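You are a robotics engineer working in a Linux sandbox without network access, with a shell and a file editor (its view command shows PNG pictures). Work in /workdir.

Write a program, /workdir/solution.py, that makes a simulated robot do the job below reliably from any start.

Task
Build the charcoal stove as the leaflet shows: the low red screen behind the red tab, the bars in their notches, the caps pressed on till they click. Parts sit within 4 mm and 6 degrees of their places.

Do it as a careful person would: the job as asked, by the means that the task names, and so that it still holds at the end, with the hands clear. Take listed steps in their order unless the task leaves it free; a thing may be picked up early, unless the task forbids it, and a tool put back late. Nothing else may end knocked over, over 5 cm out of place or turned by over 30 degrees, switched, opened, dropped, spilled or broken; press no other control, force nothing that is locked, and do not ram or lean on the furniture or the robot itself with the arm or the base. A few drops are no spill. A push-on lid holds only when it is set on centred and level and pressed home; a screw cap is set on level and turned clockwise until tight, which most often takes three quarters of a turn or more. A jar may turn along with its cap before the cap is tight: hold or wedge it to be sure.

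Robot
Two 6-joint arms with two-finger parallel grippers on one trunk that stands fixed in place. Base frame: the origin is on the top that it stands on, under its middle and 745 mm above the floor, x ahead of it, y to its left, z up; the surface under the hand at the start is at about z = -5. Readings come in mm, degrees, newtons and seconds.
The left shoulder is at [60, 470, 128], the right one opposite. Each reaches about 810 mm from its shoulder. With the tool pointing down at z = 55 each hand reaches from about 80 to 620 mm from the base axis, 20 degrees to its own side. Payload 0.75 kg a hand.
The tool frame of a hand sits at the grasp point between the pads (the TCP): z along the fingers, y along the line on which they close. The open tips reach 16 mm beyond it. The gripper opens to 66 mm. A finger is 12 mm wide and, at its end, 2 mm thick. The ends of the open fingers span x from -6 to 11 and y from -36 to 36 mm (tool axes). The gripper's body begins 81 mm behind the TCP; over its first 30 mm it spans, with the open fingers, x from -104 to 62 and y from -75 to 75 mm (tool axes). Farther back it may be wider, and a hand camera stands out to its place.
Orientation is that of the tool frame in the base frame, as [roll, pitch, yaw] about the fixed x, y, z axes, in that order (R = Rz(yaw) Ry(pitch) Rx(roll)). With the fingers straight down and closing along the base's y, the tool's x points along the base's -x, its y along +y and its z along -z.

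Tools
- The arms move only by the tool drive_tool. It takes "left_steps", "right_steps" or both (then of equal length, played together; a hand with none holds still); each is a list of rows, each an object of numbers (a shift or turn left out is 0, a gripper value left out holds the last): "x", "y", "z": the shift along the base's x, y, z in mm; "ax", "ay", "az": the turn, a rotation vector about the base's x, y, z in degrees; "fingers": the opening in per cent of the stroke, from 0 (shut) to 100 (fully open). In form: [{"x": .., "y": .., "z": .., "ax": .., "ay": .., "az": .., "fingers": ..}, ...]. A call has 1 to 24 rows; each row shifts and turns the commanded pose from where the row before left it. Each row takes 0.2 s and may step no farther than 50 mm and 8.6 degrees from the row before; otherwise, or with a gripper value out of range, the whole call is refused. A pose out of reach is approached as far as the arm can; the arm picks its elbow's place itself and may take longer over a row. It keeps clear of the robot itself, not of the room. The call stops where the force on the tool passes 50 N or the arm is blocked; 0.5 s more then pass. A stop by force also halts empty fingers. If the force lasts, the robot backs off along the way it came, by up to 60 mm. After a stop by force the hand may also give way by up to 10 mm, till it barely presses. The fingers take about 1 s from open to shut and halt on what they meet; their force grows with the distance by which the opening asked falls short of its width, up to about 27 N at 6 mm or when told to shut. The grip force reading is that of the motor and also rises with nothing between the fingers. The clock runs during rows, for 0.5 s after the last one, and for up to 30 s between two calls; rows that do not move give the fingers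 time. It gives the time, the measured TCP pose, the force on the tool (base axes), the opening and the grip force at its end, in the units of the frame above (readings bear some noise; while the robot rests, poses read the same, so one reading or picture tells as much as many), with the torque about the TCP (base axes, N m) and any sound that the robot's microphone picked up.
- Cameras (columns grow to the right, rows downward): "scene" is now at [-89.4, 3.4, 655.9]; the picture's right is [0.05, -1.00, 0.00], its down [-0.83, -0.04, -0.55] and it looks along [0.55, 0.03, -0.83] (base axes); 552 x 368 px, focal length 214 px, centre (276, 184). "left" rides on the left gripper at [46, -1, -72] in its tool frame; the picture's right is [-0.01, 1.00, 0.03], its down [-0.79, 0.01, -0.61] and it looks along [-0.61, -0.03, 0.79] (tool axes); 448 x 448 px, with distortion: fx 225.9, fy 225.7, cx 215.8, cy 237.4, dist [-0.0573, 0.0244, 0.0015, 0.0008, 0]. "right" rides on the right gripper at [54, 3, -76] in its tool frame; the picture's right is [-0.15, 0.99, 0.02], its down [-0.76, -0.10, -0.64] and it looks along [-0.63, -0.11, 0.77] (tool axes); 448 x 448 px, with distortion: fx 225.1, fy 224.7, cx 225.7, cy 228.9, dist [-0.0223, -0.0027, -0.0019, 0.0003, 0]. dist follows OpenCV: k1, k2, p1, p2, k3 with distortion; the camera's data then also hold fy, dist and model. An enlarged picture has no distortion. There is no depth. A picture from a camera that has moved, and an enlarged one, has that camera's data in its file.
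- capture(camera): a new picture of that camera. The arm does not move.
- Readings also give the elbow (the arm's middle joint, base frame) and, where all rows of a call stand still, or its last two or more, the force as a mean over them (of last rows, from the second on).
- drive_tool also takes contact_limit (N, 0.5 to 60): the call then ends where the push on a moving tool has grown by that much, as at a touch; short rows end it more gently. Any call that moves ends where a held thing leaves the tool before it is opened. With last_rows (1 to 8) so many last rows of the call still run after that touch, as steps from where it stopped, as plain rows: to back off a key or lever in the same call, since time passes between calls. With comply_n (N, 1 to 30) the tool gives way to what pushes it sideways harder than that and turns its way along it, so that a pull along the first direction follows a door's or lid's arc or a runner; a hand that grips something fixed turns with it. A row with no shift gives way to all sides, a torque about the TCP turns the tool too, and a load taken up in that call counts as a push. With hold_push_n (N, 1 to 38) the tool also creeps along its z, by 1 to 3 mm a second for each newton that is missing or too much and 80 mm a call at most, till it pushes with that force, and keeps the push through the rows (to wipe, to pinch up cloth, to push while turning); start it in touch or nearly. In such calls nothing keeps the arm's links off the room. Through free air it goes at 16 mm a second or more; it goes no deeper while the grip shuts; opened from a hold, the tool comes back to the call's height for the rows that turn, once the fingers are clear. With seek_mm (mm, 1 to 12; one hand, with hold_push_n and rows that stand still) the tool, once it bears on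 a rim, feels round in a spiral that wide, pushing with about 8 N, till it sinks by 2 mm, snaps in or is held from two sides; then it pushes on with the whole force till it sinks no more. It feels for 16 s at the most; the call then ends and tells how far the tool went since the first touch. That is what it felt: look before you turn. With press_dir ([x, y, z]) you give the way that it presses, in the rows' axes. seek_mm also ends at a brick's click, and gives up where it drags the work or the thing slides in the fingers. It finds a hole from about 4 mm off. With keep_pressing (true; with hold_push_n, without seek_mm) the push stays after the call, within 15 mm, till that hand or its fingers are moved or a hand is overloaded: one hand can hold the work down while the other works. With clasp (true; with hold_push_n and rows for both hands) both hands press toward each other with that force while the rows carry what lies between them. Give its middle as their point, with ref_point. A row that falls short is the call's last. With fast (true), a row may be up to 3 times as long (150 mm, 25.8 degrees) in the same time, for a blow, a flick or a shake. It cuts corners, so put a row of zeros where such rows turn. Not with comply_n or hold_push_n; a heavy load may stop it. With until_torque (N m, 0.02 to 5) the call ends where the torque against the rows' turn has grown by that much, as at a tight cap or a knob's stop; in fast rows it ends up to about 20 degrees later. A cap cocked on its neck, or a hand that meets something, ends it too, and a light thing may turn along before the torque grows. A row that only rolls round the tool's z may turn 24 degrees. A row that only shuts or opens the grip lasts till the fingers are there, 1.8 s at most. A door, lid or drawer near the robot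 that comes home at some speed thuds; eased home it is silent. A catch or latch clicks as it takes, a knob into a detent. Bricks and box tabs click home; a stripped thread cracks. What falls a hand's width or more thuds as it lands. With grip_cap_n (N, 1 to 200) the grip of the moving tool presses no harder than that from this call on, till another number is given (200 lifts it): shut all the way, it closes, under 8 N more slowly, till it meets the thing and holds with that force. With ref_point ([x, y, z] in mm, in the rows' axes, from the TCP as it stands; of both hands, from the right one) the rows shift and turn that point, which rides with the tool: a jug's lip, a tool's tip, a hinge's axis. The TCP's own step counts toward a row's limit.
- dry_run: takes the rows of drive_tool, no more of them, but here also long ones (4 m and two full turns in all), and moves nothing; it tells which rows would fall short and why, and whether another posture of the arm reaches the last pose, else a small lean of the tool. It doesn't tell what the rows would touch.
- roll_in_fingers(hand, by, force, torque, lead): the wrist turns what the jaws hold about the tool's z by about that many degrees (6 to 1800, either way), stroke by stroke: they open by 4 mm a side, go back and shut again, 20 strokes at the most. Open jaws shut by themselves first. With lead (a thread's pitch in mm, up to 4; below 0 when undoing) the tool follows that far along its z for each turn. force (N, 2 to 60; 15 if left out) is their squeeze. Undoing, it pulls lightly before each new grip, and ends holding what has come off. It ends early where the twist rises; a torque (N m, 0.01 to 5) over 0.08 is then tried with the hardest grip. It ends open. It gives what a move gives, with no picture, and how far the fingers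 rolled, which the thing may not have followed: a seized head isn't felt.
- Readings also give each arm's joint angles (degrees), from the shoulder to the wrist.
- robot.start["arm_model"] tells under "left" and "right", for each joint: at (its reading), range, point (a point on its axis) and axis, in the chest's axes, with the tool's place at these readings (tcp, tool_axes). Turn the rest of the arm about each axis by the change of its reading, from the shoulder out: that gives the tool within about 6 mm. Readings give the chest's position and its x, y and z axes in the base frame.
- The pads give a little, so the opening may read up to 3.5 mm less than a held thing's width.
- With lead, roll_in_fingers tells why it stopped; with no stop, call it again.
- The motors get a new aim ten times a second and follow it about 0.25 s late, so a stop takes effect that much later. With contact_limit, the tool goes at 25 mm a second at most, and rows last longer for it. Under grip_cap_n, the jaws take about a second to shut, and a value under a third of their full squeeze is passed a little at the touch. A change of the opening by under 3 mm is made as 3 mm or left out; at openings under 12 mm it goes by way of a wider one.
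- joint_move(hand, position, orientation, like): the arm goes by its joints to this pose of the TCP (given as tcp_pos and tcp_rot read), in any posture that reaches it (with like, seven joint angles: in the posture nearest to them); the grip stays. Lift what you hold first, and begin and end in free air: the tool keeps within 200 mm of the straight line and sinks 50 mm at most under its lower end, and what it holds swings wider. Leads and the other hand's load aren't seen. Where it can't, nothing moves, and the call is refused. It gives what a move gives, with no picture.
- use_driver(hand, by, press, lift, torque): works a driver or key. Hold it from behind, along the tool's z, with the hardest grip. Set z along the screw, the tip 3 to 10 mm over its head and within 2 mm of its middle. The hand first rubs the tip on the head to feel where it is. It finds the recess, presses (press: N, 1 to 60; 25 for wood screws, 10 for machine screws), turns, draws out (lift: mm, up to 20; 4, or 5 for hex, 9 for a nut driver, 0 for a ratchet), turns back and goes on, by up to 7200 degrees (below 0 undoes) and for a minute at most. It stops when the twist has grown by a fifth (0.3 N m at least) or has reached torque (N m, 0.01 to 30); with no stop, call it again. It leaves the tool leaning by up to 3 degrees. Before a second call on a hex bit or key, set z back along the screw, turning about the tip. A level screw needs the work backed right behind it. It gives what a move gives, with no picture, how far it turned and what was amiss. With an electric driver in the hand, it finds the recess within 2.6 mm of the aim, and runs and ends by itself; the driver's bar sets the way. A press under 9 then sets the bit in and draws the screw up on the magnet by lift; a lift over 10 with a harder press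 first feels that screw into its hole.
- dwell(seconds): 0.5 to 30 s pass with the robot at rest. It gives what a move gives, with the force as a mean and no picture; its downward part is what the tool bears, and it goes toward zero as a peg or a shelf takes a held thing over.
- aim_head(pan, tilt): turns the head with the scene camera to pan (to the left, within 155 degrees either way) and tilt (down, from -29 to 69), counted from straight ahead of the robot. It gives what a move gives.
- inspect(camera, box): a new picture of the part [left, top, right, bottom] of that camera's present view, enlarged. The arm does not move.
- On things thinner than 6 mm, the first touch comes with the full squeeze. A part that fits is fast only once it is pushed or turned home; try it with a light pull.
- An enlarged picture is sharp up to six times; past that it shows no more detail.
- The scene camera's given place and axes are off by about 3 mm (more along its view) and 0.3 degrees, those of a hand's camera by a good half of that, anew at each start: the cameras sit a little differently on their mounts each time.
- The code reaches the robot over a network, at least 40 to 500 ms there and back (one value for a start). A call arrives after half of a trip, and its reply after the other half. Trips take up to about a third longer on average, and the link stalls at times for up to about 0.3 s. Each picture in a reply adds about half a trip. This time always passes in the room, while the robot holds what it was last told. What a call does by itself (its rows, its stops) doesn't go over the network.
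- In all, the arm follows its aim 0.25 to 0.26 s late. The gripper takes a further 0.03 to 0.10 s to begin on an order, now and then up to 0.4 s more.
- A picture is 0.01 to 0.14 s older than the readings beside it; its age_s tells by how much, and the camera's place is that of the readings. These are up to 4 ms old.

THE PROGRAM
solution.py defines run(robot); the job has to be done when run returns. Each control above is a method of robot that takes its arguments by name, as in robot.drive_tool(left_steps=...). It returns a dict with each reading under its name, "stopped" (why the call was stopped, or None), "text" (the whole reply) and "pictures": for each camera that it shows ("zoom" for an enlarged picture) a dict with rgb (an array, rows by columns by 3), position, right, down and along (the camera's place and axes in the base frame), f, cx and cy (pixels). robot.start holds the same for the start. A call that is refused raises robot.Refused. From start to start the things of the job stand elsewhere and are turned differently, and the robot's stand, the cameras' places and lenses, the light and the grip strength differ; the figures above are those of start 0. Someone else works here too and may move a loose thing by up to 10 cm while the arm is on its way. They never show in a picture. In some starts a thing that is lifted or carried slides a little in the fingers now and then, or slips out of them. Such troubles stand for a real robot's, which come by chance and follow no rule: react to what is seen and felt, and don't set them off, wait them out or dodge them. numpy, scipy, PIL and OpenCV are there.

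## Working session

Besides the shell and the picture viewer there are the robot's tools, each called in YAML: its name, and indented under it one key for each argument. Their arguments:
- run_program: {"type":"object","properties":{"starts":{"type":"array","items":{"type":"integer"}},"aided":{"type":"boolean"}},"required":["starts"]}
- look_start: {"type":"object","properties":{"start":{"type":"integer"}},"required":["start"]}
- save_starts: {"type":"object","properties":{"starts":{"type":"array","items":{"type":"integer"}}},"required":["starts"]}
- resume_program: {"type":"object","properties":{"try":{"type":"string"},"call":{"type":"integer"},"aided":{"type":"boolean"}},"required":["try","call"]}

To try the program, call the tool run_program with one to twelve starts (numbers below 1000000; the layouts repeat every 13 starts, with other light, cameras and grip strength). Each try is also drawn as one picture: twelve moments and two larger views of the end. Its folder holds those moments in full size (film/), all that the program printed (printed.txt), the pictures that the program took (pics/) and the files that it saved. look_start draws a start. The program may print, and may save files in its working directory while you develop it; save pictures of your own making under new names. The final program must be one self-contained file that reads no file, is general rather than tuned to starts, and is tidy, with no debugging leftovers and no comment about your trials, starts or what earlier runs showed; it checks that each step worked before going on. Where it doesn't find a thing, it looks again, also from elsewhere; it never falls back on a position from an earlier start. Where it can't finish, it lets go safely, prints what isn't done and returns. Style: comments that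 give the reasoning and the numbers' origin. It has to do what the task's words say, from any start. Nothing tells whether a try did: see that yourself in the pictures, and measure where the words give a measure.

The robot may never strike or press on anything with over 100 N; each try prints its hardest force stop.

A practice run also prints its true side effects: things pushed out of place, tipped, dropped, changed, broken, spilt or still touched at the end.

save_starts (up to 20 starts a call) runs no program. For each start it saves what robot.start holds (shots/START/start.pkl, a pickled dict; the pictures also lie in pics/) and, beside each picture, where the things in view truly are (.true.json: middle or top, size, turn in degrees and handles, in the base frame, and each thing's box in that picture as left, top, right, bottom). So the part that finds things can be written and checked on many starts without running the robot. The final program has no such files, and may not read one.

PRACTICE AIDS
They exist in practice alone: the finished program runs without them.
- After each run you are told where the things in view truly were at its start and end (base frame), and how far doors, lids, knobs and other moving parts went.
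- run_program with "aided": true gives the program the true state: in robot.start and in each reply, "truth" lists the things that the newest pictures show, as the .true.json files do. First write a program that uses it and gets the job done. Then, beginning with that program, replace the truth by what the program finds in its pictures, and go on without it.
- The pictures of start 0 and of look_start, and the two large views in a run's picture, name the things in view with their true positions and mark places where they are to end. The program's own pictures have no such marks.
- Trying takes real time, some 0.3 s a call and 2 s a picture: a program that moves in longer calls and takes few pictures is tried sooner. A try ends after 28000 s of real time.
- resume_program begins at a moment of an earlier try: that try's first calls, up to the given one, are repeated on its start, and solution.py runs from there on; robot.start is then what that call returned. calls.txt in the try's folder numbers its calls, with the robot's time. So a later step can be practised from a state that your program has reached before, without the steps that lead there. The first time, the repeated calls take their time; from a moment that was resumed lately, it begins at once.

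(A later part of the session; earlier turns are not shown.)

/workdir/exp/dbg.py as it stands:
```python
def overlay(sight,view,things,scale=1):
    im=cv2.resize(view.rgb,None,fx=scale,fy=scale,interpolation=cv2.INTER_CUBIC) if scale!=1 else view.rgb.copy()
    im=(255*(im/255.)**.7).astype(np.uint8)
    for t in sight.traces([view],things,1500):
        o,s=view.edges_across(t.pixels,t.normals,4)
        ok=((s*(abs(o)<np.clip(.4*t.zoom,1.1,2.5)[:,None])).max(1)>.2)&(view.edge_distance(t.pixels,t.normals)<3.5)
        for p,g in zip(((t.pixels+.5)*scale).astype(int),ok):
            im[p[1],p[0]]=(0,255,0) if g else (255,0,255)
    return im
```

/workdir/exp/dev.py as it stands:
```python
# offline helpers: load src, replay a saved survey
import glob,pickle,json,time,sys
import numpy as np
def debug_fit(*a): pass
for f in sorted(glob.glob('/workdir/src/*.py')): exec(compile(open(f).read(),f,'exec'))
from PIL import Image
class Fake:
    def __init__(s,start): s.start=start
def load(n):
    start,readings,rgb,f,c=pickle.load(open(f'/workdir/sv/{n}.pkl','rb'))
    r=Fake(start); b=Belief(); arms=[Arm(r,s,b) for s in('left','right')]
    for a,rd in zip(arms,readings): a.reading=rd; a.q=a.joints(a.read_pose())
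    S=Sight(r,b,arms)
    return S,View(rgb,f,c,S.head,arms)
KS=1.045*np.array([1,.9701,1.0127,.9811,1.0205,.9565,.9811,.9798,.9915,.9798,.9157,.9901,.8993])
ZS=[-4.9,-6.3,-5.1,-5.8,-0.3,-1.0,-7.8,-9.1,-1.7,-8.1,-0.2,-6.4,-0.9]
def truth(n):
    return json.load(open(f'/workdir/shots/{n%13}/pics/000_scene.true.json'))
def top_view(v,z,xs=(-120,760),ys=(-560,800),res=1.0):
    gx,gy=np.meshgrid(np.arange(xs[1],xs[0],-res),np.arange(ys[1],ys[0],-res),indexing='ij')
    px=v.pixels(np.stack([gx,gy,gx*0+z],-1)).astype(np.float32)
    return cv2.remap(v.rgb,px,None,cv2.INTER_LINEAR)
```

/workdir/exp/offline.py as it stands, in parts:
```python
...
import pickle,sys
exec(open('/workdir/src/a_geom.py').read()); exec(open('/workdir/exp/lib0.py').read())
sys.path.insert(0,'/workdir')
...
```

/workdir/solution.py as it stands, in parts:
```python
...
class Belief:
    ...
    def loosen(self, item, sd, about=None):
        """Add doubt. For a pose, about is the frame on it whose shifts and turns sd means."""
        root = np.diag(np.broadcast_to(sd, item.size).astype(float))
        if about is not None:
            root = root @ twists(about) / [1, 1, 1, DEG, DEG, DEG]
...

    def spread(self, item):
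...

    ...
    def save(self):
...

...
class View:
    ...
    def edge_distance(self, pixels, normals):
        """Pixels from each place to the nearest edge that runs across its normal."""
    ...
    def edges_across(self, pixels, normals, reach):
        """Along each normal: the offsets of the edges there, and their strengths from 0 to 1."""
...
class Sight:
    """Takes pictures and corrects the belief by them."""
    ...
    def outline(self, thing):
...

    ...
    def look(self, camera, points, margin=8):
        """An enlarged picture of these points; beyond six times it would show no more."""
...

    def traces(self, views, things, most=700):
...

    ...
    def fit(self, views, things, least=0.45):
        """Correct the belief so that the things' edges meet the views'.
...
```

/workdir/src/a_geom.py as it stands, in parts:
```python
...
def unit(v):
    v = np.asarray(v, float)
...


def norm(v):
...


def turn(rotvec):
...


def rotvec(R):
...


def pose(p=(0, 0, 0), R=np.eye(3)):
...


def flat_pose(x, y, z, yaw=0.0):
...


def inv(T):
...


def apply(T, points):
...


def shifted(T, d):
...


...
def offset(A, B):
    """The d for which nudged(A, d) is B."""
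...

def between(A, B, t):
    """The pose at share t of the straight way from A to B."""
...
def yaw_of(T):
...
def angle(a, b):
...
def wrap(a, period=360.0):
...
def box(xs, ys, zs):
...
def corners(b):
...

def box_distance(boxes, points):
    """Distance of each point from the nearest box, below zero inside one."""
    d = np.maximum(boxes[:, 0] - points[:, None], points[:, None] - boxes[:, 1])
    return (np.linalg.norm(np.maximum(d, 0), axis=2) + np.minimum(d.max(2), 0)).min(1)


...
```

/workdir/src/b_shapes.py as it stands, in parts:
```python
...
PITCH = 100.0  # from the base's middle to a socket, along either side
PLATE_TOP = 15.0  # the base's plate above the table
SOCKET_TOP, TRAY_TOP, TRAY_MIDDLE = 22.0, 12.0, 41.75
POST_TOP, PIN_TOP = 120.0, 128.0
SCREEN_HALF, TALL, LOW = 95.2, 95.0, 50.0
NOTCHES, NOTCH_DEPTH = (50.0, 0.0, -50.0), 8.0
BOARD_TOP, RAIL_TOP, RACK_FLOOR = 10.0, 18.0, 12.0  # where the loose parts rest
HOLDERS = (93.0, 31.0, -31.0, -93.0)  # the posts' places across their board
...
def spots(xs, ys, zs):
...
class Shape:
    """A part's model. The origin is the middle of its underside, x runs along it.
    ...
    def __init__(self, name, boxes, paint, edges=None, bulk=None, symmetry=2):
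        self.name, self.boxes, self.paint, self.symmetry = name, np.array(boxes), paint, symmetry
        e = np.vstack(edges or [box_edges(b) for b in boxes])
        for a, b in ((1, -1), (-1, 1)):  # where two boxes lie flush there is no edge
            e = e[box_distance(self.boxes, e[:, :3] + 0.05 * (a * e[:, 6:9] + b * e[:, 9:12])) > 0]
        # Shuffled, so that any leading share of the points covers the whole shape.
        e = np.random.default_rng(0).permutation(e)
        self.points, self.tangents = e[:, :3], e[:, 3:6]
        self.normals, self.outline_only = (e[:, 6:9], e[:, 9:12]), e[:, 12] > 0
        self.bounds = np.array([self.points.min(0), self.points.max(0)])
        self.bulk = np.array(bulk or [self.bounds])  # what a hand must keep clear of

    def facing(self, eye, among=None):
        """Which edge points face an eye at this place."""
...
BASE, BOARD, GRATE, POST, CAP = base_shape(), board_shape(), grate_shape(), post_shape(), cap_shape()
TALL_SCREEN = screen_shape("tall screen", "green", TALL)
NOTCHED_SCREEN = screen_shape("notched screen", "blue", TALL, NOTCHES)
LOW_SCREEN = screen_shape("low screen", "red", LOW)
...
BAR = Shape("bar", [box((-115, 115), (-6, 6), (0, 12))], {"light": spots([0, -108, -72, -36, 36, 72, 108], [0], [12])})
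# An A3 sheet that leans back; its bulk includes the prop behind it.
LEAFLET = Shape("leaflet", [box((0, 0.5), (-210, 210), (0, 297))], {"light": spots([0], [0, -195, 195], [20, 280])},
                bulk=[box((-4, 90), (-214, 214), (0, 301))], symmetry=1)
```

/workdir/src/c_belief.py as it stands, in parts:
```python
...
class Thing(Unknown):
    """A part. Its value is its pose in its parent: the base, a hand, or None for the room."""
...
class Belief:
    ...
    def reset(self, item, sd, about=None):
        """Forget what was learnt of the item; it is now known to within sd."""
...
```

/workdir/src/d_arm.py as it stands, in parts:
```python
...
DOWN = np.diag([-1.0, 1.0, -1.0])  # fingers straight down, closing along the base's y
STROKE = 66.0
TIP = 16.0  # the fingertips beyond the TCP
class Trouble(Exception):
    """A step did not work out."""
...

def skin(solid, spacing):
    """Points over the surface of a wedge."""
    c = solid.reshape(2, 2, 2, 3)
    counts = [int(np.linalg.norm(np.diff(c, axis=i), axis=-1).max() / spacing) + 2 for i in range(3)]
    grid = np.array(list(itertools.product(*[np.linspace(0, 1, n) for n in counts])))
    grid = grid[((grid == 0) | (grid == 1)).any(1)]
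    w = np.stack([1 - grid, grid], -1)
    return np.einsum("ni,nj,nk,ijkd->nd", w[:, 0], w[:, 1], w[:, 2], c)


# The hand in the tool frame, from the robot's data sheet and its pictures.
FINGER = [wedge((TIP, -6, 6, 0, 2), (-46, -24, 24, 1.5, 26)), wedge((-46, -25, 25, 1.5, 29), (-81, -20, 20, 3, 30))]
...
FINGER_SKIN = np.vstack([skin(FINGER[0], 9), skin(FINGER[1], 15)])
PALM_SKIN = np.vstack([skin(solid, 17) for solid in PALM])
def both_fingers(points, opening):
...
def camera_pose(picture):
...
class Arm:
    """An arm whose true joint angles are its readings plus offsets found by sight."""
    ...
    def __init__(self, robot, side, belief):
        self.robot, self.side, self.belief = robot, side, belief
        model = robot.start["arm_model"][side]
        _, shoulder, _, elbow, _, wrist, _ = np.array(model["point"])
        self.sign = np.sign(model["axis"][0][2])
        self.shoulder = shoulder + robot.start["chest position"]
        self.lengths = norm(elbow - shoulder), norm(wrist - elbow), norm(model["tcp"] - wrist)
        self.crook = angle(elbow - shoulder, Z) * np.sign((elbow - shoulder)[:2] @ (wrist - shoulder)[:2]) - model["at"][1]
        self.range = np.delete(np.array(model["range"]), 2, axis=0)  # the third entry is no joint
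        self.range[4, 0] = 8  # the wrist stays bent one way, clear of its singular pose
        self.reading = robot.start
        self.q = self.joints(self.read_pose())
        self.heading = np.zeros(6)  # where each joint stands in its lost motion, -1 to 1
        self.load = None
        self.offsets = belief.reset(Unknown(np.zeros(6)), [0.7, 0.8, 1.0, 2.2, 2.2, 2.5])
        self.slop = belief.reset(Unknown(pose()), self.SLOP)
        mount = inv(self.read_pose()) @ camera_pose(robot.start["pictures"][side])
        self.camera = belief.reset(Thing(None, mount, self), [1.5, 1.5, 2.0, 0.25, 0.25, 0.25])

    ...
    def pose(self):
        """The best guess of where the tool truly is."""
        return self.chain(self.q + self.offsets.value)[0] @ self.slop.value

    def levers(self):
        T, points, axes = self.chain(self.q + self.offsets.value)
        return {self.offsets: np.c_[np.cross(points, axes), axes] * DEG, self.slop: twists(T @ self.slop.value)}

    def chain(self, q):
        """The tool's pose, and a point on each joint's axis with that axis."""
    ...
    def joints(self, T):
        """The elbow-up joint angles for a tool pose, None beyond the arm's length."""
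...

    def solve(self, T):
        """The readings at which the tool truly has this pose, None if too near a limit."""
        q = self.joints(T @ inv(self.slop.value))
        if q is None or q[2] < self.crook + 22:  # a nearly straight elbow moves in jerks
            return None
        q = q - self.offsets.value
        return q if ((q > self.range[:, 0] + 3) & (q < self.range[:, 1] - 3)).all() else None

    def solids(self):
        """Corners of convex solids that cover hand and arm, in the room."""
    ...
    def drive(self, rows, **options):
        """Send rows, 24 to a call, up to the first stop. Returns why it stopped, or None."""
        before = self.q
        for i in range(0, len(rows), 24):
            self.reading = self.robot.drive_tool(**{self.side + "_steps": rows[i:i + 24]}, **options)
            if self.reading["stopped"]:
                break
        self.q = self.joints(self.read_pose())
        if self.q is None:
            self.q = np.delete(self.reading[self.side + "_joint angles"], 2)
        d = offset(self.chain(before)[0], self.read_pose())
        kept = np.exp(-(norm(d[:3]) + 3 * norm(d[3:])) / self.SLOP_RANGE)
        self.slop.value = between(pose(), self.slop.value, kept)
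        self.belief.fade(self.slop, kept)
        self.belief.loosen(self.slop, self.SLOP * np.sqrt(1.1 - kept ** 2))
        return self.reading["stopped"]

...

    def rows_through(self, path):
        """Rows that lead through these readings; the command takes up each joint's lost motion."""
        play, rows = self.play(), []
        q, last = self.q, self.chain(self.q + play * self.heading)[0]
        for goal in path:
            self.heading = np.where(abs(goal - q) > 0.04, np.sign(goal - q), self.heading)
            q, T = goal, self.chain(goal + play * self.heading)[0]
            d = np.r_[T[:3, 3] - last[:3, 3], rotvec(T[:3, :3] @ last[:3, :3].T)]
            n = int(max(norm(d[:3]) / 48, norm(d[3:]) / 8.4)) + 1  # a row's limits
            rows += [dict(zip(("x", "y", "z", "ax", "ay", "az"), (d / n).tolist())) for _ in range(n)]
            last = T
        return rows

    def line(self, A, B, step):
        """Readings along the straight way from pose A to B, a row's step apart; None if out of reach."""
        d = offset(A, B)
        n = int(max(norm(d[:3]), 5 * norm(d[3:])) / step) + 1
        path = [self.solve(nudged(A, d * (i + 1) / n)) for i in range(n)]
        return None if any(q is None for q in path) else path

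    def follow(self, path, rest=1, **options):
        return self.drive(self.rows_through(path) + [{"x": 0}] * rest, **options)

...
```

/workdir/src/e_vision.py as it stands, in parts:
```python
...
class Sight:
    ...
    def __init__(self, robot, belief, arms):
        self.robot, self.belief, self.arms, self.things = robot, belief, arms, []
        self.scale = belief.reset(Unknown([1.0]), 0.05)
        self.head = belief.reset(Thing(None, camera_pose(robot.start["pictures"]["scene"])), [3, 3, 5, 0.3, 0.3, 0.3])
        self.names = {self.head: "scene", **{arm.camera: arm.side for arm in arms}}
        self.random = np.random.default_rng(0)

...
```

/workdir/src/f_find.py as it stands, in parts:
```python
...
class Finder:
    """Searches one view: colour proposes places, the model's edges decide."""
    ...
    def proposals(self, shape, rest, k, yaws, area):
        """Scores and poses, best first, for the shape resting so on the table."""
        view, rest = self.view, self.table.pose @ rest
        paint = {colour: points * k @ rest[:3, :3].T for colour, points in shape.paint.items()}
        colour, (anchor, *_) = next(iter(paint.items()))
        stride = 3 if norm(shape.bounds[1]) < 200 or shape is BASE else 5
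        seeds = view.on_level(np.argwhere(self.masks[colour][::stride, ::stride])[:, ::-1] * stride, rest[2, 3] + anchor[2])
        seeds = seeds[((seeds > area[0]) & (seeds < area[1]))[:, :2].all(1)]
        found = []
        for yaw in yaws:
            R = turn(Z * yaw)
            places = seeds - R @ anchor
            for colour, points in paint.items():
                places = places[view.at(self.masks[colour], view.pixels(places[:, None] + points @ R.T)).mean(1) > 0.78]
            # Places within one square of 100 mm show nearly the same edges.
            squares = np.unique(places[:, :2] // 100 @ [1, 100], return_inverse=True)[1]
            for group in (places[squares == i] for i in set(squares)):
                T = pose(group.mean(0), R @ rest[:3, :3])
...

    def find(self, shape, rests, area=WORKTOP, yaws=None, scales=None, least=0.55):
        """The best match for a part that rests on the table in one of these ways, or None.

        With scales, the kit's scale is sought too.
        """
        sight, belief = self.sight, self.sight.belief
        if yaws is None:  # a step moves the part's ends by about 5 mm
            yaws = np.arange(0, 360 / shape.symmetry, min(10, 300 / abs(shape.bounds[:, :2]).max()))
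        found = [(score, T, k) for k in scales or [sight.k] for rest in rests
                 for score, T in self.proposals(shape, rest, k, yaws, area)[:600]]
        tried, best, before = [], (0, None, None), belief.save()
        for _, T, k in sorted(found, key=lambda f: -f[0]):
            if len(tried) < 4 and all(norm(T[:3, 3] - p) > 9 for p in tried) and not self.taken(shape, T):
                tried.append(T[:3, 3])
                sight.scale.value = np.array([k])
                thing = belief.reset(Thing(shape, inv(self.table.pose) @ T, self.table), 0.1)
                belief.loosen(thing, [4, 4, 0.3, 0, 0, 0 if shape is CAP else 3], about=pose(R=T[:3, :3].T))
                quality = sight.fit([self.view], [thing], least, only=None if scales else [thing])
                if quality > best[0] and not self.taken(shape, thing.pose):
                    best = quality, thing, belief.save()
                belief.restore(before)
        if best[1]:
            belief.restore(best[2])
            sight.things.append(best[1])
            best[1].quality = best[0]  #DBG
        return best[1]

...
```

View /tmp/m1.png

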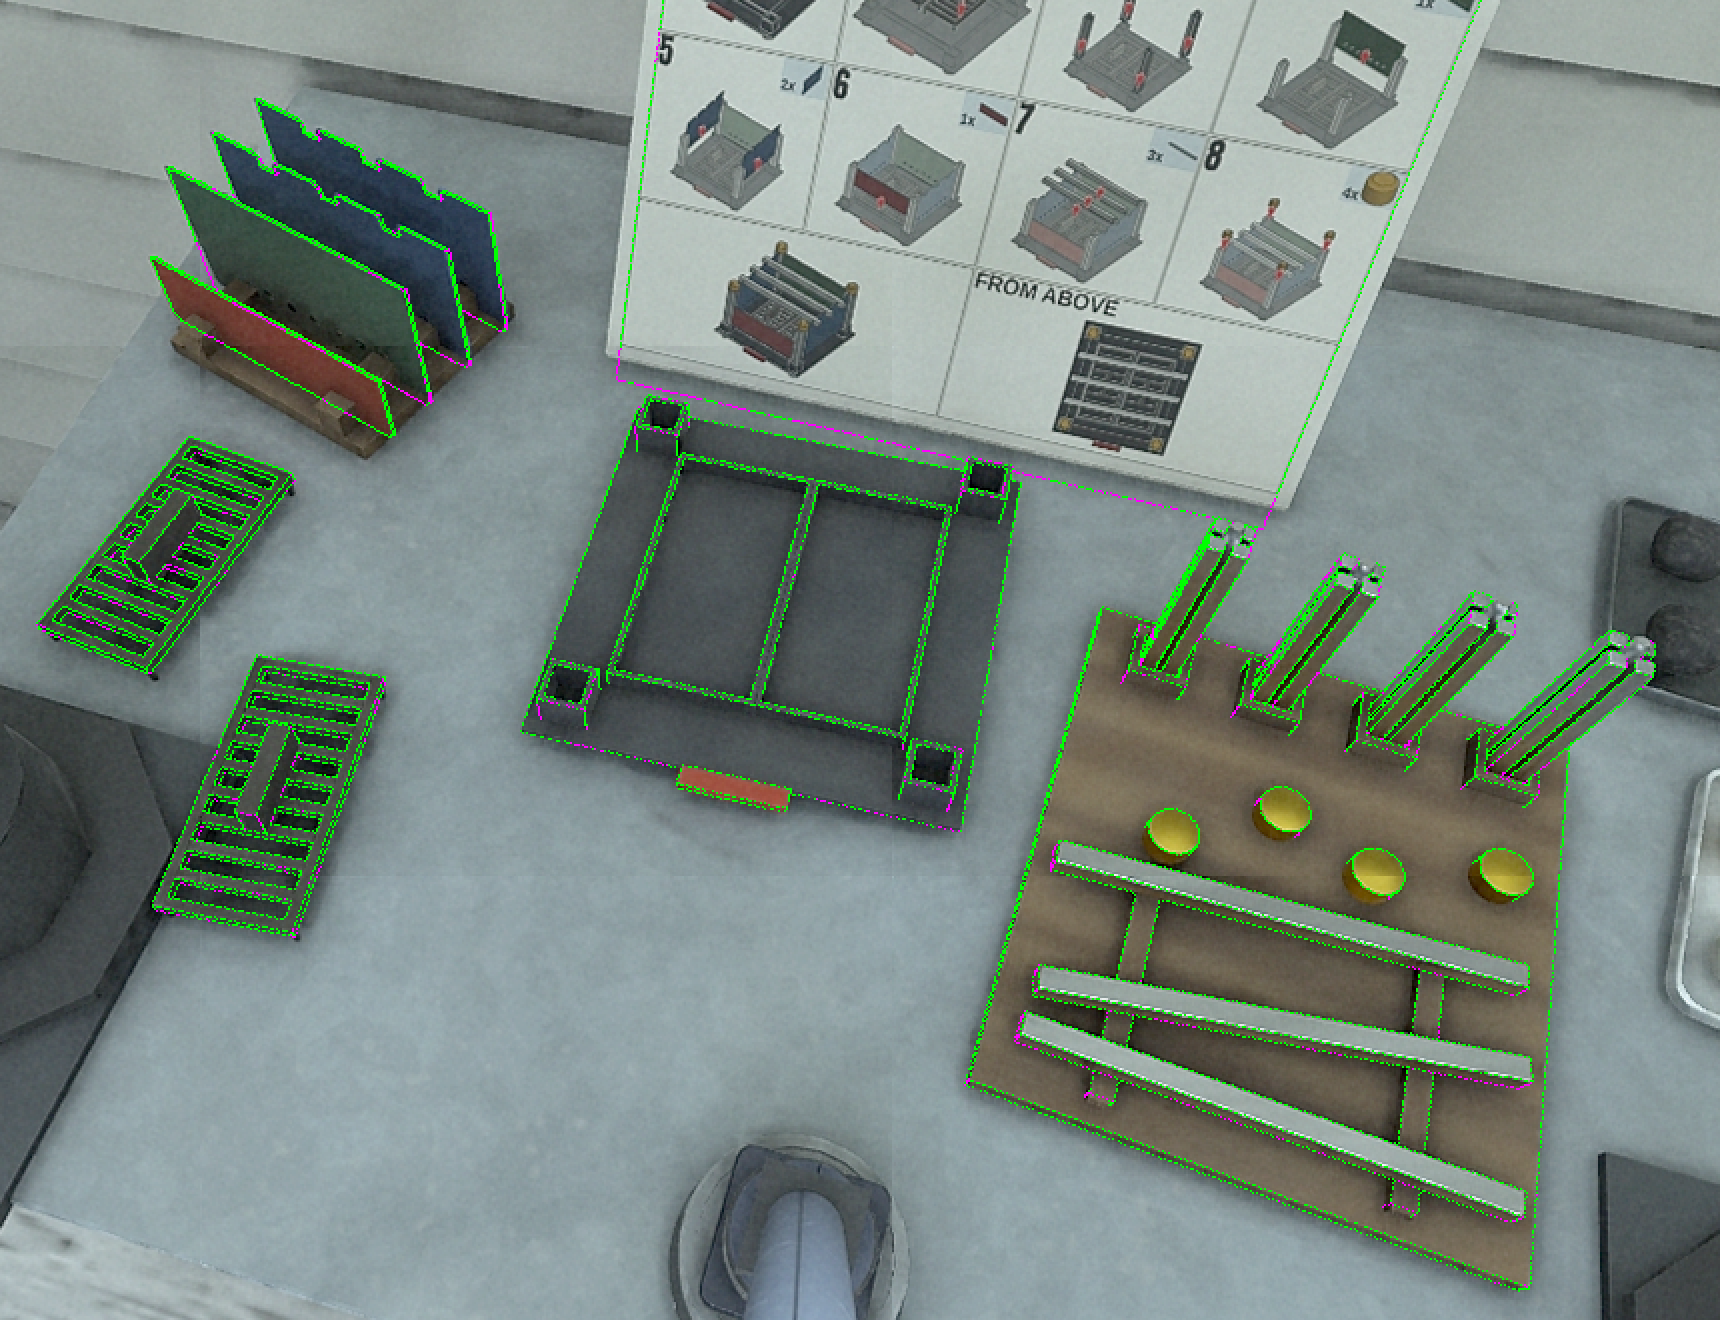

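```bash
cd /workdir && cat > /tmp/b.py <<'EOF'
exec(open('/workdir/exp/dev.py').read()); exec(open('/workdir/exp/dbg.py').read())
def around(p,r): return np.array([p-r,p+r])
for n in map(int,sys.argv[1:]):
    S,v=load(n); b=S.belief; tb=b.reset(Thing(None,flat_pose(0,0,-5)),[0,0,5,0,0,0]); F=Finder(S,v,tb)
    base=F.find(BASE,[flat_pose(0,0,PLATE_TOP)],scales=[.93,1,1.07],least=.4); k=S.k; S.things.clear()
    b.reset(S.scale,.02)
    lf=F.find(LEAFLET,[pose(R=turn(Y*30))],around(apply(base.pose,[200,0,0]),np.array([100,200,0])),np.arange(-20,20,2),least=.3,scales=[.94,.97,1,1.03,1.06,1.09,1.12])
    print(n,round(k,3),round(S.k,3),round(S.k/k,3),round(lf.quality,2),offset(base.pose,lf.pose).round(0))
EOF
(python3 /tmp/b.py 0 1 2 3 4 5 6 > /tmp/1.txt 2>&1 &  python3 /tmp/b.py 7 8 9 10 11 12 > /tmp/2.txt 2>&1; wait; cat /tmp/1.txt /tmp/2.txt)
```

```text
0 1.04 1.024 0.985 0.92 [172. -95. -15.   0.  30.  -1.]
1 1.003 1.063 1.061 0.94 [179. -68. -15.   1.  30.  -3.]
2 1.042 0.916 0.878 0.89 [198. -23. -15.  -0.  30.  -0.]
3 1.024 0.967 0.944 0.91 [196. -31. -15.   0.  30.  -1.]
4 1.063 1.001 0.941 0.93 [192. -45. -15.  -1.  30.   2.]
5 1.02 0.989 0.97 0.72 [193. -33. -15.  -0.  30.   0.]
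6 1.007 0.916 0.909 0.97 [183.  25. -15.   0.  30.  -0.]
7 1.033 0.996 0.965 0.93 [176. -78. -15.   2.  30.  -7.]
8 1.038 1.086 1.046 0.91 [198. -49. -15.  -0.  30.   1.]
9 1.015 1.007 0.992 0.95 [183. -23. -15.   0.  30.  -1.]
10 0.967 1.075 1.111 0.93 [182. -69. -15.  -1.  30.   5.]
11 1.026 1.017 0.991 0.89 [184. -56. -15.  -0.  30.   1.]
12 0.949 1.035 1.091 0.95 [ 180. -124.  -15.   -1.   30.    3.]
```

```bash
cd /workdir && python3 - <<'EOF'
p='src/b_shapes.py'; s=open(p).read()
s=s[:s.index('# An A3 sheet')]+'''# The leaflet is about A3, at a scale of its own; its bulk includes the prop behind it.
LEAFLETS = [Shape("leaflet", [s * box((0, 0.5), (-210, 210), (0, 297))], {"light": s * spots([0], [0, -195, 195], [20, 280])},
                  bulk=[s * box((-8, 90), (-218, 218), (0, 305))], symmetry=1) for s in np.arange(0.85, 1.18, 0.04)]


'''
open(p,'w').write(s)
p='src/f_find.py'; s=open(p).read()
s=s.replace("def find(self, shape, rests,","def find(self, shapes, rests,")
s=s.replace('''        if yaws is None:  # a step moves the part's ends by about 5 mm
            yaws = np.arange(0, 360 / shape.symmetry, min(10, 300 / abs(shape.bounds[:, :2]).max()))
        found = [(score, T, k) for k in scales or [sight.k] for rest in rests
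''','''        found = [(score, shape, T, k) for shape in shapes for k in scales or [sight.k] for rest in rests
''').replace("for _, T, k in sorted(found","for _, shape, T, k in sorted(found")
s=s.replace('''        found = []
        for yaw in yaws:''','''        if yaws is None:  # a step moves the part's ends by about 5 mm
            yaws = np.arange(0, 360 / shape.symmetry, min(10, 300 / abs(shape.bounds[:, :2]).max()))
        found = []
        for yaw in yaws:''')
open(p,'w').write(s)
p='src/e_vision.py'; s=open(p).read()
s=s.replace('''        self.head = belief.reset(Thing(None, camera_pose(robot.start["pictures"]["scene"])), [3, 3, 5, 0.3, 0.3, 0.3])
''','''        robot.aim_head(pan=12, tilt=58)  # from here it sees all that the arms can reach
        picture = robot.capture(camera="scene")["pictures"]["scene"]
        self.head = belief.reset(Thing(None, camera_pose(picture)), [3, 3, 6, 0.3, 0.3, 0.3])
''')
open(p,'w').write(s)
p='src/d_arm.py'; s=open(p).read()
s=s.replace('''    def levers(self):
        T, points, axes = self.chain(self.q + self.offsets.value)''','''    def levers(self, q=None):
        T, points, axes = self.chain((self.q if q is None else q) + self.offsets.value)''')
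s=s.replace('''        return self.chain(self.q + self.offsets.value)[0] @ self.slop.value
''','''        return self.pose_at(self.q)

    def pose_at(self, q):
        return self.chain(q + self.offsets.value)[0] @ self.slop.value
''')
s=s.replace('''        self.load = None
''','''        self.aim = self.q  # the readings that the last command stood for
        self.load = None
''')
a=s.index('    def rows_through'); b=s.index('    def line(')
s=s[:a]+'''    def rows_through(self, path, touching):
        """Rows that lead through these readings; the command takes up each joint's lost motion.

        In free air they start from the readings, which cancels sag and drift. In
        touch the command lies beyond the readings, so they start from the last aim.
        """
        play, rows = self.play(), []
        self.aim = self.aim if touching else self.q
        last = self.chain(self.aim + play * self.heading)[0]
        for goal in path:
            self.heading = np.where(abs(goal - self.aim) > 0.03, np.sign(goal - self.aim), self.heading)
            self.aim, T = goal, self.chain(goal + play * self.heading)[0]
            d = np.r_[T[:3, 3] - last[:3, 3], rotvec(T[:3, :3] @ last[:3, :3].T)]
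            n = int(max(norm(d[:3]) / 48, norm(d[3:]) / 8.4)) + 1  # a row's limits
            rows += [dict(zip(("x", "y", "z", "ax", "ay", "az"), (d / n).tolist())) for _ in range(n)]
            last = T
        return rows

'''+s[b:]
a=s.index('    def follow(')
s=s[:a]+'''    def follow(self, path, rest=1, touching=False, **options):
        return self.drive(self.rows_through(path, touching) + [{"x": 0}] * rest, **options)

    def straight(self, *poses, step=12.0, touching=False, **options):
        """Go through these poses in straight lines."""
        path, last = [], self.pose_at(self.aim if touching else self.q)
        for T in poses:
            piece = self.line(last, T, step)
            if piece is None:
                raise Trouble(f"the {self.side} hand cannot reach that far")
            path, last = path + piece, T
        return self.follow(path, touching=touching, **options)

    def settle(self, T, within=1.5, tries=4):
        """Correct until the tool is so near T, in mm; a degree counts as 2 mm."""
        for _ in range(tries):
            d = offset(self.pose, T)
            if max(norm(d[:3]), 2 * norm(d[3:])) < within:
                break
            self.straight(T, step=6)

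    def fingers(self, opening, wait=1):
        self.drive([{"fingers": float(np.clip(100 * opening / STROKE, 0, 100))}] + [{"x": 0}] * wait)


'''
s=s.replace('''    def solve(self, T):
        """The readings at which the tool truly has this pose, None if too near a limit."""
        q = self.joints(T @ inv(self.slop.value))
        if q is None or q[2] < self.crook + 22:  # a nearly straight elbow moves in jerks
            return None
        q = q - self.offsets.value
        return q if ((q > self.range[:, 0] + 3) & (q < self.range[:, 1] - 3)).all() else None
''','''    def solve(self, T, spare=1.0):
        """The readings at which the tool truly has this pose, None without so many degrees to spare."""
        q = self.joints(T @ inv(self.slop.value))
        if q is None or q[2] < self.crook + 8 + 3 * spare:  # a nearly straight elbow moves in jerks
            return None
        q = q - self.offsets.value
        return q if ((q > self.range[:, 0] + spare) & (q < self.range[:, 1] - spare)).all() else None
''')
open(p,'w').write(s)
EOF
cat > /tmp/b.py <<'EOF'
exec(open('/workdir/exp/dev.py').read())
S,v=load(0)
for a in S.arms: print(a.range,a.crook,a.lengths,a.sign,a.camera.value.round(2))
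EOF
python3 /tmp/b.py
```

```text
Traceback (most recent call last):
  File "/tmp/b.py", line 2, in <module>
    S,v=load(0)
        ~~~~^^^
  File "<string>", line 13, in load
  File "/workdir/src/e_vision.py", line 117, in __init__
    robot.aim_head(pan=12, tilt=58)  # from here it sees all that the arms can reach
    ^^^^^^^^^^^^^^
AttributeError: 'Fake' object has no attribute 'aim_head'
```

```bash
cd /workdir && sed -i 's/    def __init__(s,start): s.start=start/    def __init__(s,start): s.start=start\n    def aim_head(s,**k): pass\n    def capture(s,**k): return s.start/' exp/dev.py && python3 /tmp/b.py
```

```text
[[-175.  175.]
 [-104.   70.]
 [   2.  178.]
 [-175.  175.]
 [   8.  126.]
 [-175.  175.]] 11.214197934414168 (305.90928393888277, 300.05682795097334, 199.82795099785216) -1.0 [[-1.000e-02 -7.900e-01 -6.100e-01  4.586e+01]
 [ 1.000e+00  1.000e-02 -3.000e-02 -2.070e+00]
 [ 3.000e-02 -6.100e-01  7.900e-01 -7.295e+01]
 [ 0.000e+00  0.000e+00  0.000e+00  1.000e+00]]
[[-175.  175.]
 [-104.   70.]
 [   2.  178.]
 [-175.  175.]
 [   8.  126.]
 [-175.  175.]] 11.232473764659302 (305.8788158732147, 299.96949844942566, 199.8182674331854) 1.0 [[-1.500e-01 -7.600e-01 -6.300e-01  5.365e+01]
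 [ 9.900e-01 -1.000e-01 -1.100e-01  2.980e+00]
 [ 2.000e-02 -6.400e-01  7.700e-01 -7.617e+01]
 [ 0.000e+00  0.000e+00  0.000e+00  1.000e+00]]
```

```bash
cd /workdir && cat > src/g_motion.py <<'EOF'
# ----------------------------------------------------------------------------
# Planning: clear ways and workable grasps
# ----------------------------------------------------------------------------
# The head's pole with its foot, and the arms' turrets with theirs.
ROBOT_BULK = np.array([box((-130, 25), (-25, 25), (0, 700)), box((-60, 58), (-58, 58), (0, 40))]
                      + [box((-150, 60 + r), (y - r, y + r), (0, z)) for y in (-470, 470) for r, z in ((65, 170), (95, 25))])
CLUTTER = 50.0  # the rack and the trays of food are not modelled; they are lower than this


class Room:
    """What one arm has to keep clear of."""

    def __init__(self, sight, table, arm, without=None):
        self.arm, self.k, self.floor = arm, sight.k, table.pose[2, 3]
        self.solids = [(inv(t.pose), t.shape.bulk * sight.k) for t in sight.things if t not in (without, arm.load)]
        self.solids.append((pose(), ROBOT_BULK))

    def gap(self, points):
        gap = 40.0
        for to_local, boxes in self.solids:
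            local, reach = apply(to_local, points), max(gap, 0)
            near = ((local > boxes[:, 0].min(0) - reach) & (local < boxes[:, 1].max(0) + reach)).all(1)
            if near.any():
                gap = min(gap, box_distance(boxes, local[near]).min())
        return gap

    def gaps(self, q, opening):
        """Clearance of the fingers with their load, of the rest of the arm, and the height of the former."""
        arm = self.arm
        T, joints = arm.pose_at(q), arm.chain(q)[1]
        tips = both_fingers(FINGER_SKIN, opening)
        if arm.load:
            tips.append(apply(arm.load.value, arm.load.shape.skin * self.k))
        tips, palm = apply(T, np.vstack(tips)), apply(T, PALM_SKIN)
        forearm = np.linspace(joints[2], joints[3], 15)[:, None] + spots([-25, 25], [-25, 25], [-30])
        body = np.vstack([palm, forearm.reshape(-1, 3)])
        return self.gap(tips), min(self.gap(body), body[:, 2].min() - self.floor - 25), tips[:, 2].min() - self.floor

    def admits(self, T, opening):
        """Whether the hand can work at this pose."""
        q = self.arm.solve(T, spare=5)
        if q is None:
            return False
        tips, body, height = self.gaps(q, opening)
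        return tips > 0.5 and body > 12 and height > 0.5

    def transit_gap(self, q):
        tips, body, height = self.gaps(q, self.arm.opening)
        return min(tips, body - 8, height - CLUTTER)

    def route(self, goal):
        """Readings, a row apart, on a clear way to the goal's."""
        arm, start = self.arm, self.arm.q
        ends = [(q, self.transit_gap(q)) for q in (start, goal)]

        def distance(a, b):  # roughly what the hand covers, in mm
            return norm((a - b) * [7, 7, 6, 3.5, 4, 3])

        def leg(a, b, step):
            return list(np.linspace(a, b, int(distance(a, b) / step) + 2)[1:])

        def clear(a, b):  # the arm cuts corners by up to 25 mm, but not where it starts and stops
            return all(self.transit_gap(q) > min([25] + [gap - 3 + 0.15 * distance(q, end) for end, gap in ends])
                       for q in leg(a, b, 14))

        def raised(q, height):
            T = arm.pose_at(q)
            inward = unit((arm.shoulder - T[:3, 3]) * [1, 1, 0])
            lifts = (arm.solve(shifted(T, height * (Z + pull * inward)), 3) for pull in (0, 0.5, -0.5, 1, -1, 2))
            return next((lifted for lifted in lifts if lifted is not None), q)

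        random = np.random.default_rng(0)
        detours = [[]] + [[raised(start, a), raised(goal, b)] for a, b in sorted(
            itertools.product((30, 80, 150, 220), repeat=2), key=sum)]
        for _ in range(60):
            a, b = detours[random.integers(1, 17)]
            detours.append([a, (a + b) / 2 * [1, 0, 0, 0.5, 0, 1] + [0, -15, 85, 0, 80, 0] + random.normal(0, 12, 6), b])
        for detour in detours:
            legs = list(zip([start] + detour, detour + [goal]))
            if all(clear(a, b) for a, b in legs):
                fine, path = [q for a, b in legs for q in leg(a, b, 2)], [start]
                for q in fine:  # slowly near the ends
                    if distance(q, path[-1]) > min([45] + [8 + 0.35 * distance(q, end) for end, _ in ends]):
                        path.append(q)
                return path[1:] + [goal]
        raise Trouble(f"the {arm.side} hand finds no clear way")


class Grasp:
    """A way to hold a part: the fingertips' place on it, and the tool's tilt about the closing line.

    A tilt below zero has the camera on the lower side.
    """

    def __init__(self, width, slack, along, height, tilt, cost):
        self.width, self.slack, self.tilt, self.cost = width, slack, tilt, cost
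        self.tips = np.array([along, 0, height])

    def tool(self, spin, k):
        """The tool's pose in the part's frame, with the hand turned round the part by spin."""
        return pose(R=turn(Z * spin)) @ pose(self.tips * k, DOWN @ turn(Y * self.tilt)) @ pose(-TIP * Z)


def grasps(shape):
    """Tilting lengthens the arm's reach, but makes pushing less straight and hides more from the camera."""
    tilts = (0, -12, 12, -24, 24, -36, 36, -48, 48)
    if shape is POST:  # held low, it does not pivot so easily in the fingers
        return [Grasp(20, 18, 0, z, t, (t / 22) ** 2 + (z - 65) / 40) for z in (65, 90) for t in (0, -12, -24, -33)]
    if shape is CAP:
        return [Grasp(26, slack, 0, 3 + abs(t) / 12, t, (t / 25) ** 2 + (16 - slack) / 8) for t in (0, -12, -24, -33) for slack in (16, 9)]
    if shape is GRATE:
        return [Grasp(12, 20, 0, 22 + abs(t) / 12, t, (t / 30) ** 2) for t in tilts]
    if shape is BAR:
        return [Grasp(12, 14, x, abs(t) / 12 + 1, t, (t / 30) ** 2 + abs(x) / 15) for t in tilts for x in (0, -20, 20)]
    return [Grasp(2, 18, 0, shape.bounds[1, 2] - 28, t, ((t - 12) / 30) ** 2) for t in tilts]


class Hold:
    """A grasp at one place: the tool's pose in the part's frame, and the same drawn back clear of it."""

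    def __init__(self, grasp, tool, back, cost):
        self.grasp, self.tool, self.back, self.cost = grasp, tool, back, cost


def best_hold(room, shape, grasp, T, lift):
    """How the room's arm can best hold a part at pose T and lift it so far, or None."""
    arm, k, options = room.arm, room.k, []
    for spin in np.arange(0, 360, max(20, 360 / shape.symmetry)):
        tool = grasp.tool(spin, k)
        q = arm.solve(shifted(T @ tool, Z * lift), spare=5)
        if q is not None:  # a straight elbow or wrist and a twisted forearm make small moves coarse
            strain = np.maximum([(55 - q[2]) / 20, (35 - q[4]) / 15, abs(q[3]) / 80, (abs(q[5]) - 90) / 120], 0)
            options.append((strain @ strain, tool))
    rise = (shape.bounds[1, 2] - grasp.tips[2]) * k + 22
    opening = grasp.width * k + grasp.slack
    for cost, tool in sorted(options, key=lambda option: option[0]):
        if all(room.admits(shifted(T @ tool, Z * h), opening) for h in np.linspace(0, lift, 2 + int(lift / 25))):
            for way in (-(T @ tool)[:3, 2], Z):
                back = shifted(T @ tool, way * rise / way[2])
                if all(room.admits(between(T @ tool, back, t), opening) for t in (0.33, 0.67, 1)):
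                    return Hold(grasp, tool, inv(T) @ back, cost)
    return None


EOF
python3 - <<'EOF'
p='/workdir/src/d_arm.py'; s=open(p).read()
a=s.index('def skin('); b=s.index('# The hand in the tool frame')
fn=s[a:b].replace("of a wedge","of a solid with eight corners"); s=s[:a]+s[b:]
open(p,'w').write(s)
p='/workdir/src/a_geom.py'; s=open(p).read()
s=s.replace('def box_distance(',fn+'def box_distance(')
open(p,'w').write(s)
p='/workdir/src/b_shapes.py'; s=open(p).read()
s=s.replace('''  # what a hand must keep clear of
''','''  # what a hand must keep clear of
        self.skin = np.vstack([skin(corners(b), 12) for b in self.bulk])
''')
open(p,'w').write(s)
EOF
cat > src/h_job.py <<'EOF'
# ----------------------------------------------------------------------------
# The job
# ----------------------------------------------------------------------------
PARKED = np.array([-37.0, -24, 96, 0, 88, 0])  # swung outward, where the arm hides nothing from the head


class Seat(Thing):
    """A part's place. Entry is how far above it the part first meets what guides it."""

    def __init__(self, name, shape, T, parent, entry):
        super().__init__(shape, T, parent)
        self.name, self.entry, self.part = name, entry, None


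def around(point, reach):
    return np.array([point - reach, point + reach])


class Job:
    def __init__(self, robot):
        self.robot, self.belief = robot, Belief()
        self.arms = [Arm(robot, side, self.belief) for side in ("left", "right")]
        self.sight = Sight(robot, self.belief, self.arms)
        self.table = self.belief.reset(Thing(None, flat_pose(0, 0, -5)), [0, 0, 5, 0, 0, 0])
        self.base = self.board = None
        self.seats = []

    @property
    def k(self):
        return self.sight.k

    def room(self, arm, without=None):
        return Room(self.sight, self.table, arm, without)

    # ---- getting about

    def park(self, arm):
        if abs(arm.q - PARKED).max() > 5:
            arm.follow(self.room(arm).route(PARKED))

    def travel(self, arm, T):
        for other in self.arms:
            if other is not arm:
                self.park(other)
        goal = arm.solve(T)
        if goal is None:
            raise Trouble(f"the {arm.side} hand cannot reach that far")
        stopped = arm.follow(self.room(arm).route(goal))
        if stopped:
            raise Trouble(f"the {arm.side} arm was stopped: {stopped}")

    # ---- getting to know the room

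    def survey(self):
        for arm in self.arms:
            self.park(arm)
        return Finder(self.sight, self.sight.survey(spots([-20], [-450, 720], [0]).tolist() + spots([650], [-450, 720], [150]).tolist()), self.table)

    def find_kit(self, finder):
        sight, belief = self.sight, self.belief
        self.base = finder.find([BASE], [flat_pose(0, 0, PLATE_TOP)], scales=(0.93, 1.0, 1.07))
        belief.loosen(self.base, [0, 0, 1.5, 0, 0, 0])
        k = self.k
        finder.find(LEAFLETS, [pose(R=turn(Y * 30))], around(self.base.pose[:3, 3] + 200 * X, [80, 200, 0]), range(-24, 25, 2))
        self.board = finder.find([BOARD], [pose()], yaws=range(-60, 60, 2), least=0.4)
        for y in HOLDERS:
            post = belief.reset(Thing(POST, self.board.value @ flat_pose(0, y * k, BOARD_TOP * k), self.table), [2.5, 2.5, 0.3, 0.3, 0.3, 3])
            if sight.fit([finder.view], [post], only=[post]):
                sight.things.append(post)
        for _ in range(4):
            finder.find([CAP], [flat_pose(0, 0, BOARD_TOP * k)], around(apply(self.board.pose, -100 * k * X), [100, 150, 0]))
        for _ in range(3):
            finder.find([BAR], [flat_pose(0, 0, RAIL_TOP * k)], around(apply(self.board.pose, -190 * k * X), 85))
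        low = finder.find([LOW_SCREEN], [flat_pose(0, 0, RACK_FLOOR * k)])
        for shape in (NOTCHED_SCREEN, NOTCHED_SCREEN, TALL_SCREEN):
            finder.find([shape], [flat_pose(0, 0, RACK_FLOOR * k)], around(low.pose[:3, 3], 150), yaw_of(low.pose) + np.arange(-6, 7, 2), least=0.4)
        for _ in range(2):
            finder.find([GRATE], [pose()])

    def vantages(self, arm, point, distances):
        """Readings, in random order, at which the hand's camera looks at the point from free air."""
        room, random = self.room(arm), self.sight.random
        sight_line = turn(Y * -17) @ Z  # the middle of what the fingers never hide
        for _ in range(1500):
            tilt = np.r_[random.normal(0, 20, 2), 0]
            R = turn(tilt) @ turn(Z * random.uniform(-180, 180)) @ DOWN
            T = pose(point - R @ (arm.camera.value[:3, 3] + sight_line * random.uniform(*distances)), R)
            q = arm.solve(T, spare=10)
            if q is not None and (R @ sight_line)[2] < -0.7 and room.transit_gap(q) > 28:
                yield q

    def calibrate(self, arm):
        """Look at the base from where the arm's pose is least sure, until it is sure everywhere."""
        i = self.belief.index[arm.offsets]

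        def doubt(q):
            lever = arm.levers(q)[arm.offsets]
            lever = np.c_[lever[:, :3] + np.cross(lever[:, 3:], arm.pose_at(q)[:3, 3]), 200 * lever[:, 3:]]
            return np.trace(lever.T @ self.belief.cov[np.ix_(i, i)] @ lever)

        choices = list(itertools.islice(self.vantages(arm, self.base.pose[:3, 3], (220, 330)), 40))
        seen = 0
        while choices and seen < 6:
            q = choices.pop(int(np.argmax([doubt(q) for q in choices])))
            self.travel(arm, arm.pose_at(q))
            seen += self.sight.fit([self.sight.look(arm.camera, self.sight.outline(self.base))], [self.base]) > 0
            log("calib", arm.side, q, arm.offsets.value, self.belief.spread(arm.offsets), self.k, self.table.pose[2, 3], self.base.pose[:3, 3])  #DBG
        if seen < 3:
            raise Trouble(f"the {arm.side} hand's camera does not see the base")

    def prepare(self):
        finder = self.survey()
        self.find_kit(finder)
        self.sight.fit([self.sight.look(self.sight.head, self.sight.outline(self.base), 2)], [self.base])
        for arm in self.arms[::-1]:
            self.calibrate(arm)
        # The head camera is now known better, and with it all that it saw.
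        for thing in self.sight.things:
            if thing is not self.base:
                self.belief.reset(thing, 0.1)
                self.belief.loosen(thing, [9, 9, 0.3, 0, 0, 1.5], about=pose(R=thing.pose[:3, :3].T))
                self.sight.fit([finder.view], [thing], only=[thing])
        k = self.k
        sides = {"back": (1, 0), "left": (0, 1), "right": (0, -1), "front": (-1, 0)}
        posts = {f"{a} {b}": PITCH * np.add(sides[a], sides[b]) for a in ("back", "front") for b in ("left", "right")}
        drop = POST_TOP - SOCKET_TOP
        places = (  # in the leaflet's order
            [(side, GRATE, (0, TRAY_MIDDLE * sides[side][1], 0), 0, TRAY_TOP) for side in ("right", "left")]
            + [(corner, POST, (*p, 0), 0, SOCKET_TOP) for corner, p in posts.items()]
            + [(side, shape, (*np.multiply(sides[side], PITCH), SOCKET_TOP), 90 * sides[side][0], drop) for side, shape in (
                ("back", TALL_SCREEN), ("right", NOTCHED_SCREEN), ("left", NOTCHED_SCREEN), ("front", LOW_SCREEN))]
            + [(row, BAR, (x, 0, SOCKET_TOP + TALL - NOTCH_DEPTH), 90, NOTCH_DEPTH)
               for row, x in zip(("back", "middle", "front"), NOTCHES)]
            + [(corner, CAP, (*p, POST_TOP), 0, PIN_TOP - POST_TOP) for corner, p in posts.items()])
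        self.seats = [Seat(f"{where} {shape.name}", shape, flat_pose(*np.multiply(p, k), yaw), self.base, entry * k)
                      for where, shape, p, yaw, entry in places]


EOF
cat > exp/dbg.py <<'EOF'
import os, pickle, json, time
from PIL import Image
np.set_printoptions(precision=2,suppress=True,linewidth=220)
DBG=dict(n=0,calls=0,t=0,robot=None,save=True,t0=time.time(),cmd={},moves=[])
def log(*a):
    with open('log.txt','a') as f: print(f"[{DBG['calls']}]",*[(round(float(x),3) if isinstance(x,(float,np.floating)) else x) for x in a],file=f)
def overlay(sight,view,things,scale=1):
    im=cv2.resize(view.rgb,None,fx=scale,fy=scale,interpolation=cv2.INTER_CUBIC) if scale!=1 else view.rgb.copy()
    im=(255*(im/255.)**.7).astype(np.uint8)
    if scale==1: im[~view.free&(cv2.dilate(view.free.astype(np.uint8),np.ones((3,3)))>0)]=(0,120,255)
    for t in sight.traces([view],things,1500):
        o,s=view.edges_across(t.pixels,t.normals,4)
        ok=((s*(abs(o)<np.clip(.4*t.zoom,1.1,2.5)[:,None])).max(1)>.2)&(view.edge_distance(t.pixels,t.normals)<3.5)
        for p,g,z in zip(((t.pixels+.5)*scale).astype(int),ok,t.zoom):
            r=2 if z>3 else 1
            im[p[1]:p[1]+r,p[0]:p[0]+r]=(0,255,0) if g else (255,0,255)
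    return im
def debug_fit(sight,views,things,quality,z,ok):
    if views[0].rgb.shape[0]>500 or not DBG['save']: return
    DBG['n']+=1; os.makedirs('dbg',exist_ok=True)
    ims=[overlay(sight,v,things) for v in views]
    im=np.hstack([np.pad(i,((0,448-i.shape[0]),(0,0),(0,0))) for i in ims])
    cv2.putText(im,f"{DBG['n']} c{DBG['calls']} {things[0].shape.name} {quality:.2f} {'ok' if ok else 'FAIL'}",(4,14),0,.5,(255,255,0),1)
    Image.fromarray(im).save(f"dbg/{DBG['n']:03d}.jpg",quality=92,subsampling=0)
    log(f"   fit#{DBG['n']}",'+'.join(t.shape.name for t in things),'+'.join(sight.names[v.camera] for v in views),f"q={quality:.2f} zz={z@z:.1f}",'' if ok else 'FAIL')
class Spy:
    def __init__(s,robot): DBG['robot']=robot; s.start=robot.start; DBG['truth']=robot.start.get('truth')
    @property
    def Refused(s): return DBG['robot'].Refused
    def __getattr__(s,name):
        if name.startswith('__'): raise AttributeError(name)
        def f(**k):
            r=getattr(DBG['robot'],name)(**k); DBG['calls']+=1
            if r.get('truth'): DBG['truth']=r['truth']
            if r.get('stopped'): log('STOP',r['stopped'])
            for key in r:
                if 'sound' in key or 'hear' in key: log('SOUND',key,r[key])
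            if name=='drive_tool': DBG['moves'].append((DBG['calls'],k,{a:b for a,b in r.items() if a not in('pictures','truth')}))
            return r
        return f
def checkpoint(job,name,**extra):
    pickle.dump((job,DBG['calls'],DBG['n'],extra),open(f'state_{name}.pkl','wb')); log('CHECKPOINT',name)
    pickle.dump(DBG['moves'],open('moves.pkl','wb'))
def restore(robot,path):
    Spy(robot); job,DBG['calls'],DBG['n'],extra=pickle.load(open(path,'rb')); return job,extra
def vs_truth(job,p):
    tr=DBG.get('truth')
    if not tr: return ''
    tr=tr['things'] if isinstance(tr,dict) else tr
    b=np.array([p.shape.bulk[:,0].min(0),p.shape.bulk[:,1].max(0)])
    c=apply(p.pose,b.mean(0)*job.k); l=[t for t in tr if t['name'].endswith(p.shape.name)]
    if not l: return ''
    t=min(l,key=lambda t:norm(c-t['centre']))
    return f"est-true {c-t['centre']} yaw {wrap(yaw_of(p.pose)-t['yaw'],90):.1f} tilt {angle(p.pose[:3,2],Z):.1f}/{t.get('tilt')}"
EOF
cat > exp/e5.py <<'EOF'
def run(robot):
    job=Job(Spy(robot)); tr=DBG['truth']
    job.prepare(); DBG['truth']=tr
    for t in job.sight.things: log(t.shape.name,t.pose[:3,3],vs_truth(job,t))
    checkpoint(job,'prep')
EOF
cat > mk.sh <<'EOF'
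#!/bin/bash
cd /workdir; cat src/[a-h]*.py exp/dbg.py "$@" > solution.py
EOF
chmod +x mk.sh; ./mk.sh exp/e5.py; python3 -c "import solution"
```

```text
(no output)
```

run_program:
  starts: [0]
  aided: true

```text
start 0: the program crashed; ended at 115 s after 47 calls; force stops 0; side effects: none; picture: runs/009_start0/film.png
truly, at the start (base frame, mm): coal grate middle [310.0, 311.0, 15.0], turned 82.0 degrees; coal grate middle [321.0, 451.0, 15.0], turned 56.0 degrees; low screen middle [478.0, 376.0, 34.0], turned 86.0 degrees; notched screen middle [516.0, 374.0, 57.0], turned -94.0 degrees; notched screen middle [600.0, 367.0, 57.0], turned -94.0 degrees; tall screen middle [558.0, 370.0, 57.0], turned -94.0 degrees; grooved post middle [388.0, -165.0, 72.0], turned 81.0 degrees; grooved post middle [377.0, -229.0, 72.0], turned 81.0 degrees; grooved post middle [367.0, -293.0, 72.0], turned 81.0 degrees; grooved post middle [357.0, -357.0, 72.0], turned -6.0 degrees; pot bar middle [127.0, -221.0, 20.0], turned 81.0 degrees; pot bar middle [170.0, -224.0, 20.0], turned 76.0 degrees; pot bar middle [225.0, -231.0, 20.0], turned 80.0 degrees; post cap middle [313.0, -172.0, 14.0], turned -133.0 degrees; post cap middle [295.0, -235.0, 14.0], turned -114.0 degrees; post cap middle [297.0, -282.0, 14.0], turned 138.0 degrees
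truly, at the end (base frame, mm): coal grate middle [310.0, 311.0, 15.0], turned 82.0 degrees; coal grate middle [321.0, 451.0, 15.0], turned 56.0 degrees; low screen middle [478.0, 376.0, 34.0], turned 86.0 degrees; notched screen middle [516.0, 374.0, 57.0], turned -94.0 degrees; notched screen middle [600.0, 367.0, 57.0], turned -94.0 degrees; tall screen middle [558.0, 370.0, 57.0], turned -94.0 degrees; grooved post middle [388.0, -165.0, 72.0], turned 81.0 degrees; grooved post middle [377.0, -229.0, 72.0], turned 81.0 degrees; grooved post middle [367.0, -293.0, 72.0], turned 81.0 degrees; grooved post middle [357.0, -357.0, 72.0], turned -6.0 degrees; pot bar middle [127.0, -221.0, 20.0], turned 81.0 degrees; pot bar middle [170.0, -224.0, 20.0], turned 76.0 degrees; pot bar middle [225.0, -231.0, 20.0], turned 80.0 degrees; post cap middle [313.0, -172.0, 14.0], turned -133.0 degrees; post cap middle [295.0, -235.0, 14.0], turned -114.0 degrees; post cap middle [297.0, -282.0, 14.0], turned 138.0 degrees
Traceback (most recent call last):
  File "solution.py", line 1237, in run
    checkpoint(job,'prep')
    ~~~~~~~~~~^^^^^^^^^^^^
  File "solution.py", line 1220, in checkpoint
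    pickle.dump((job,DBG['calls'],DBG['n'],extra),open(f'state_{name}.pkl','wb')); log('CHECKPOINT',name)
    ~~~~~~~~~~~^^^^^^^^^^^^^^^^^^^^^^^^^^^^^^^^^^^^^^^^^^^^^^^^^^^^^^^^^^^^^^^^^^
_pickle.PicklingError: Can't pickle <class '<run_path>.Job'>: import of module '<run_path>' failed
```

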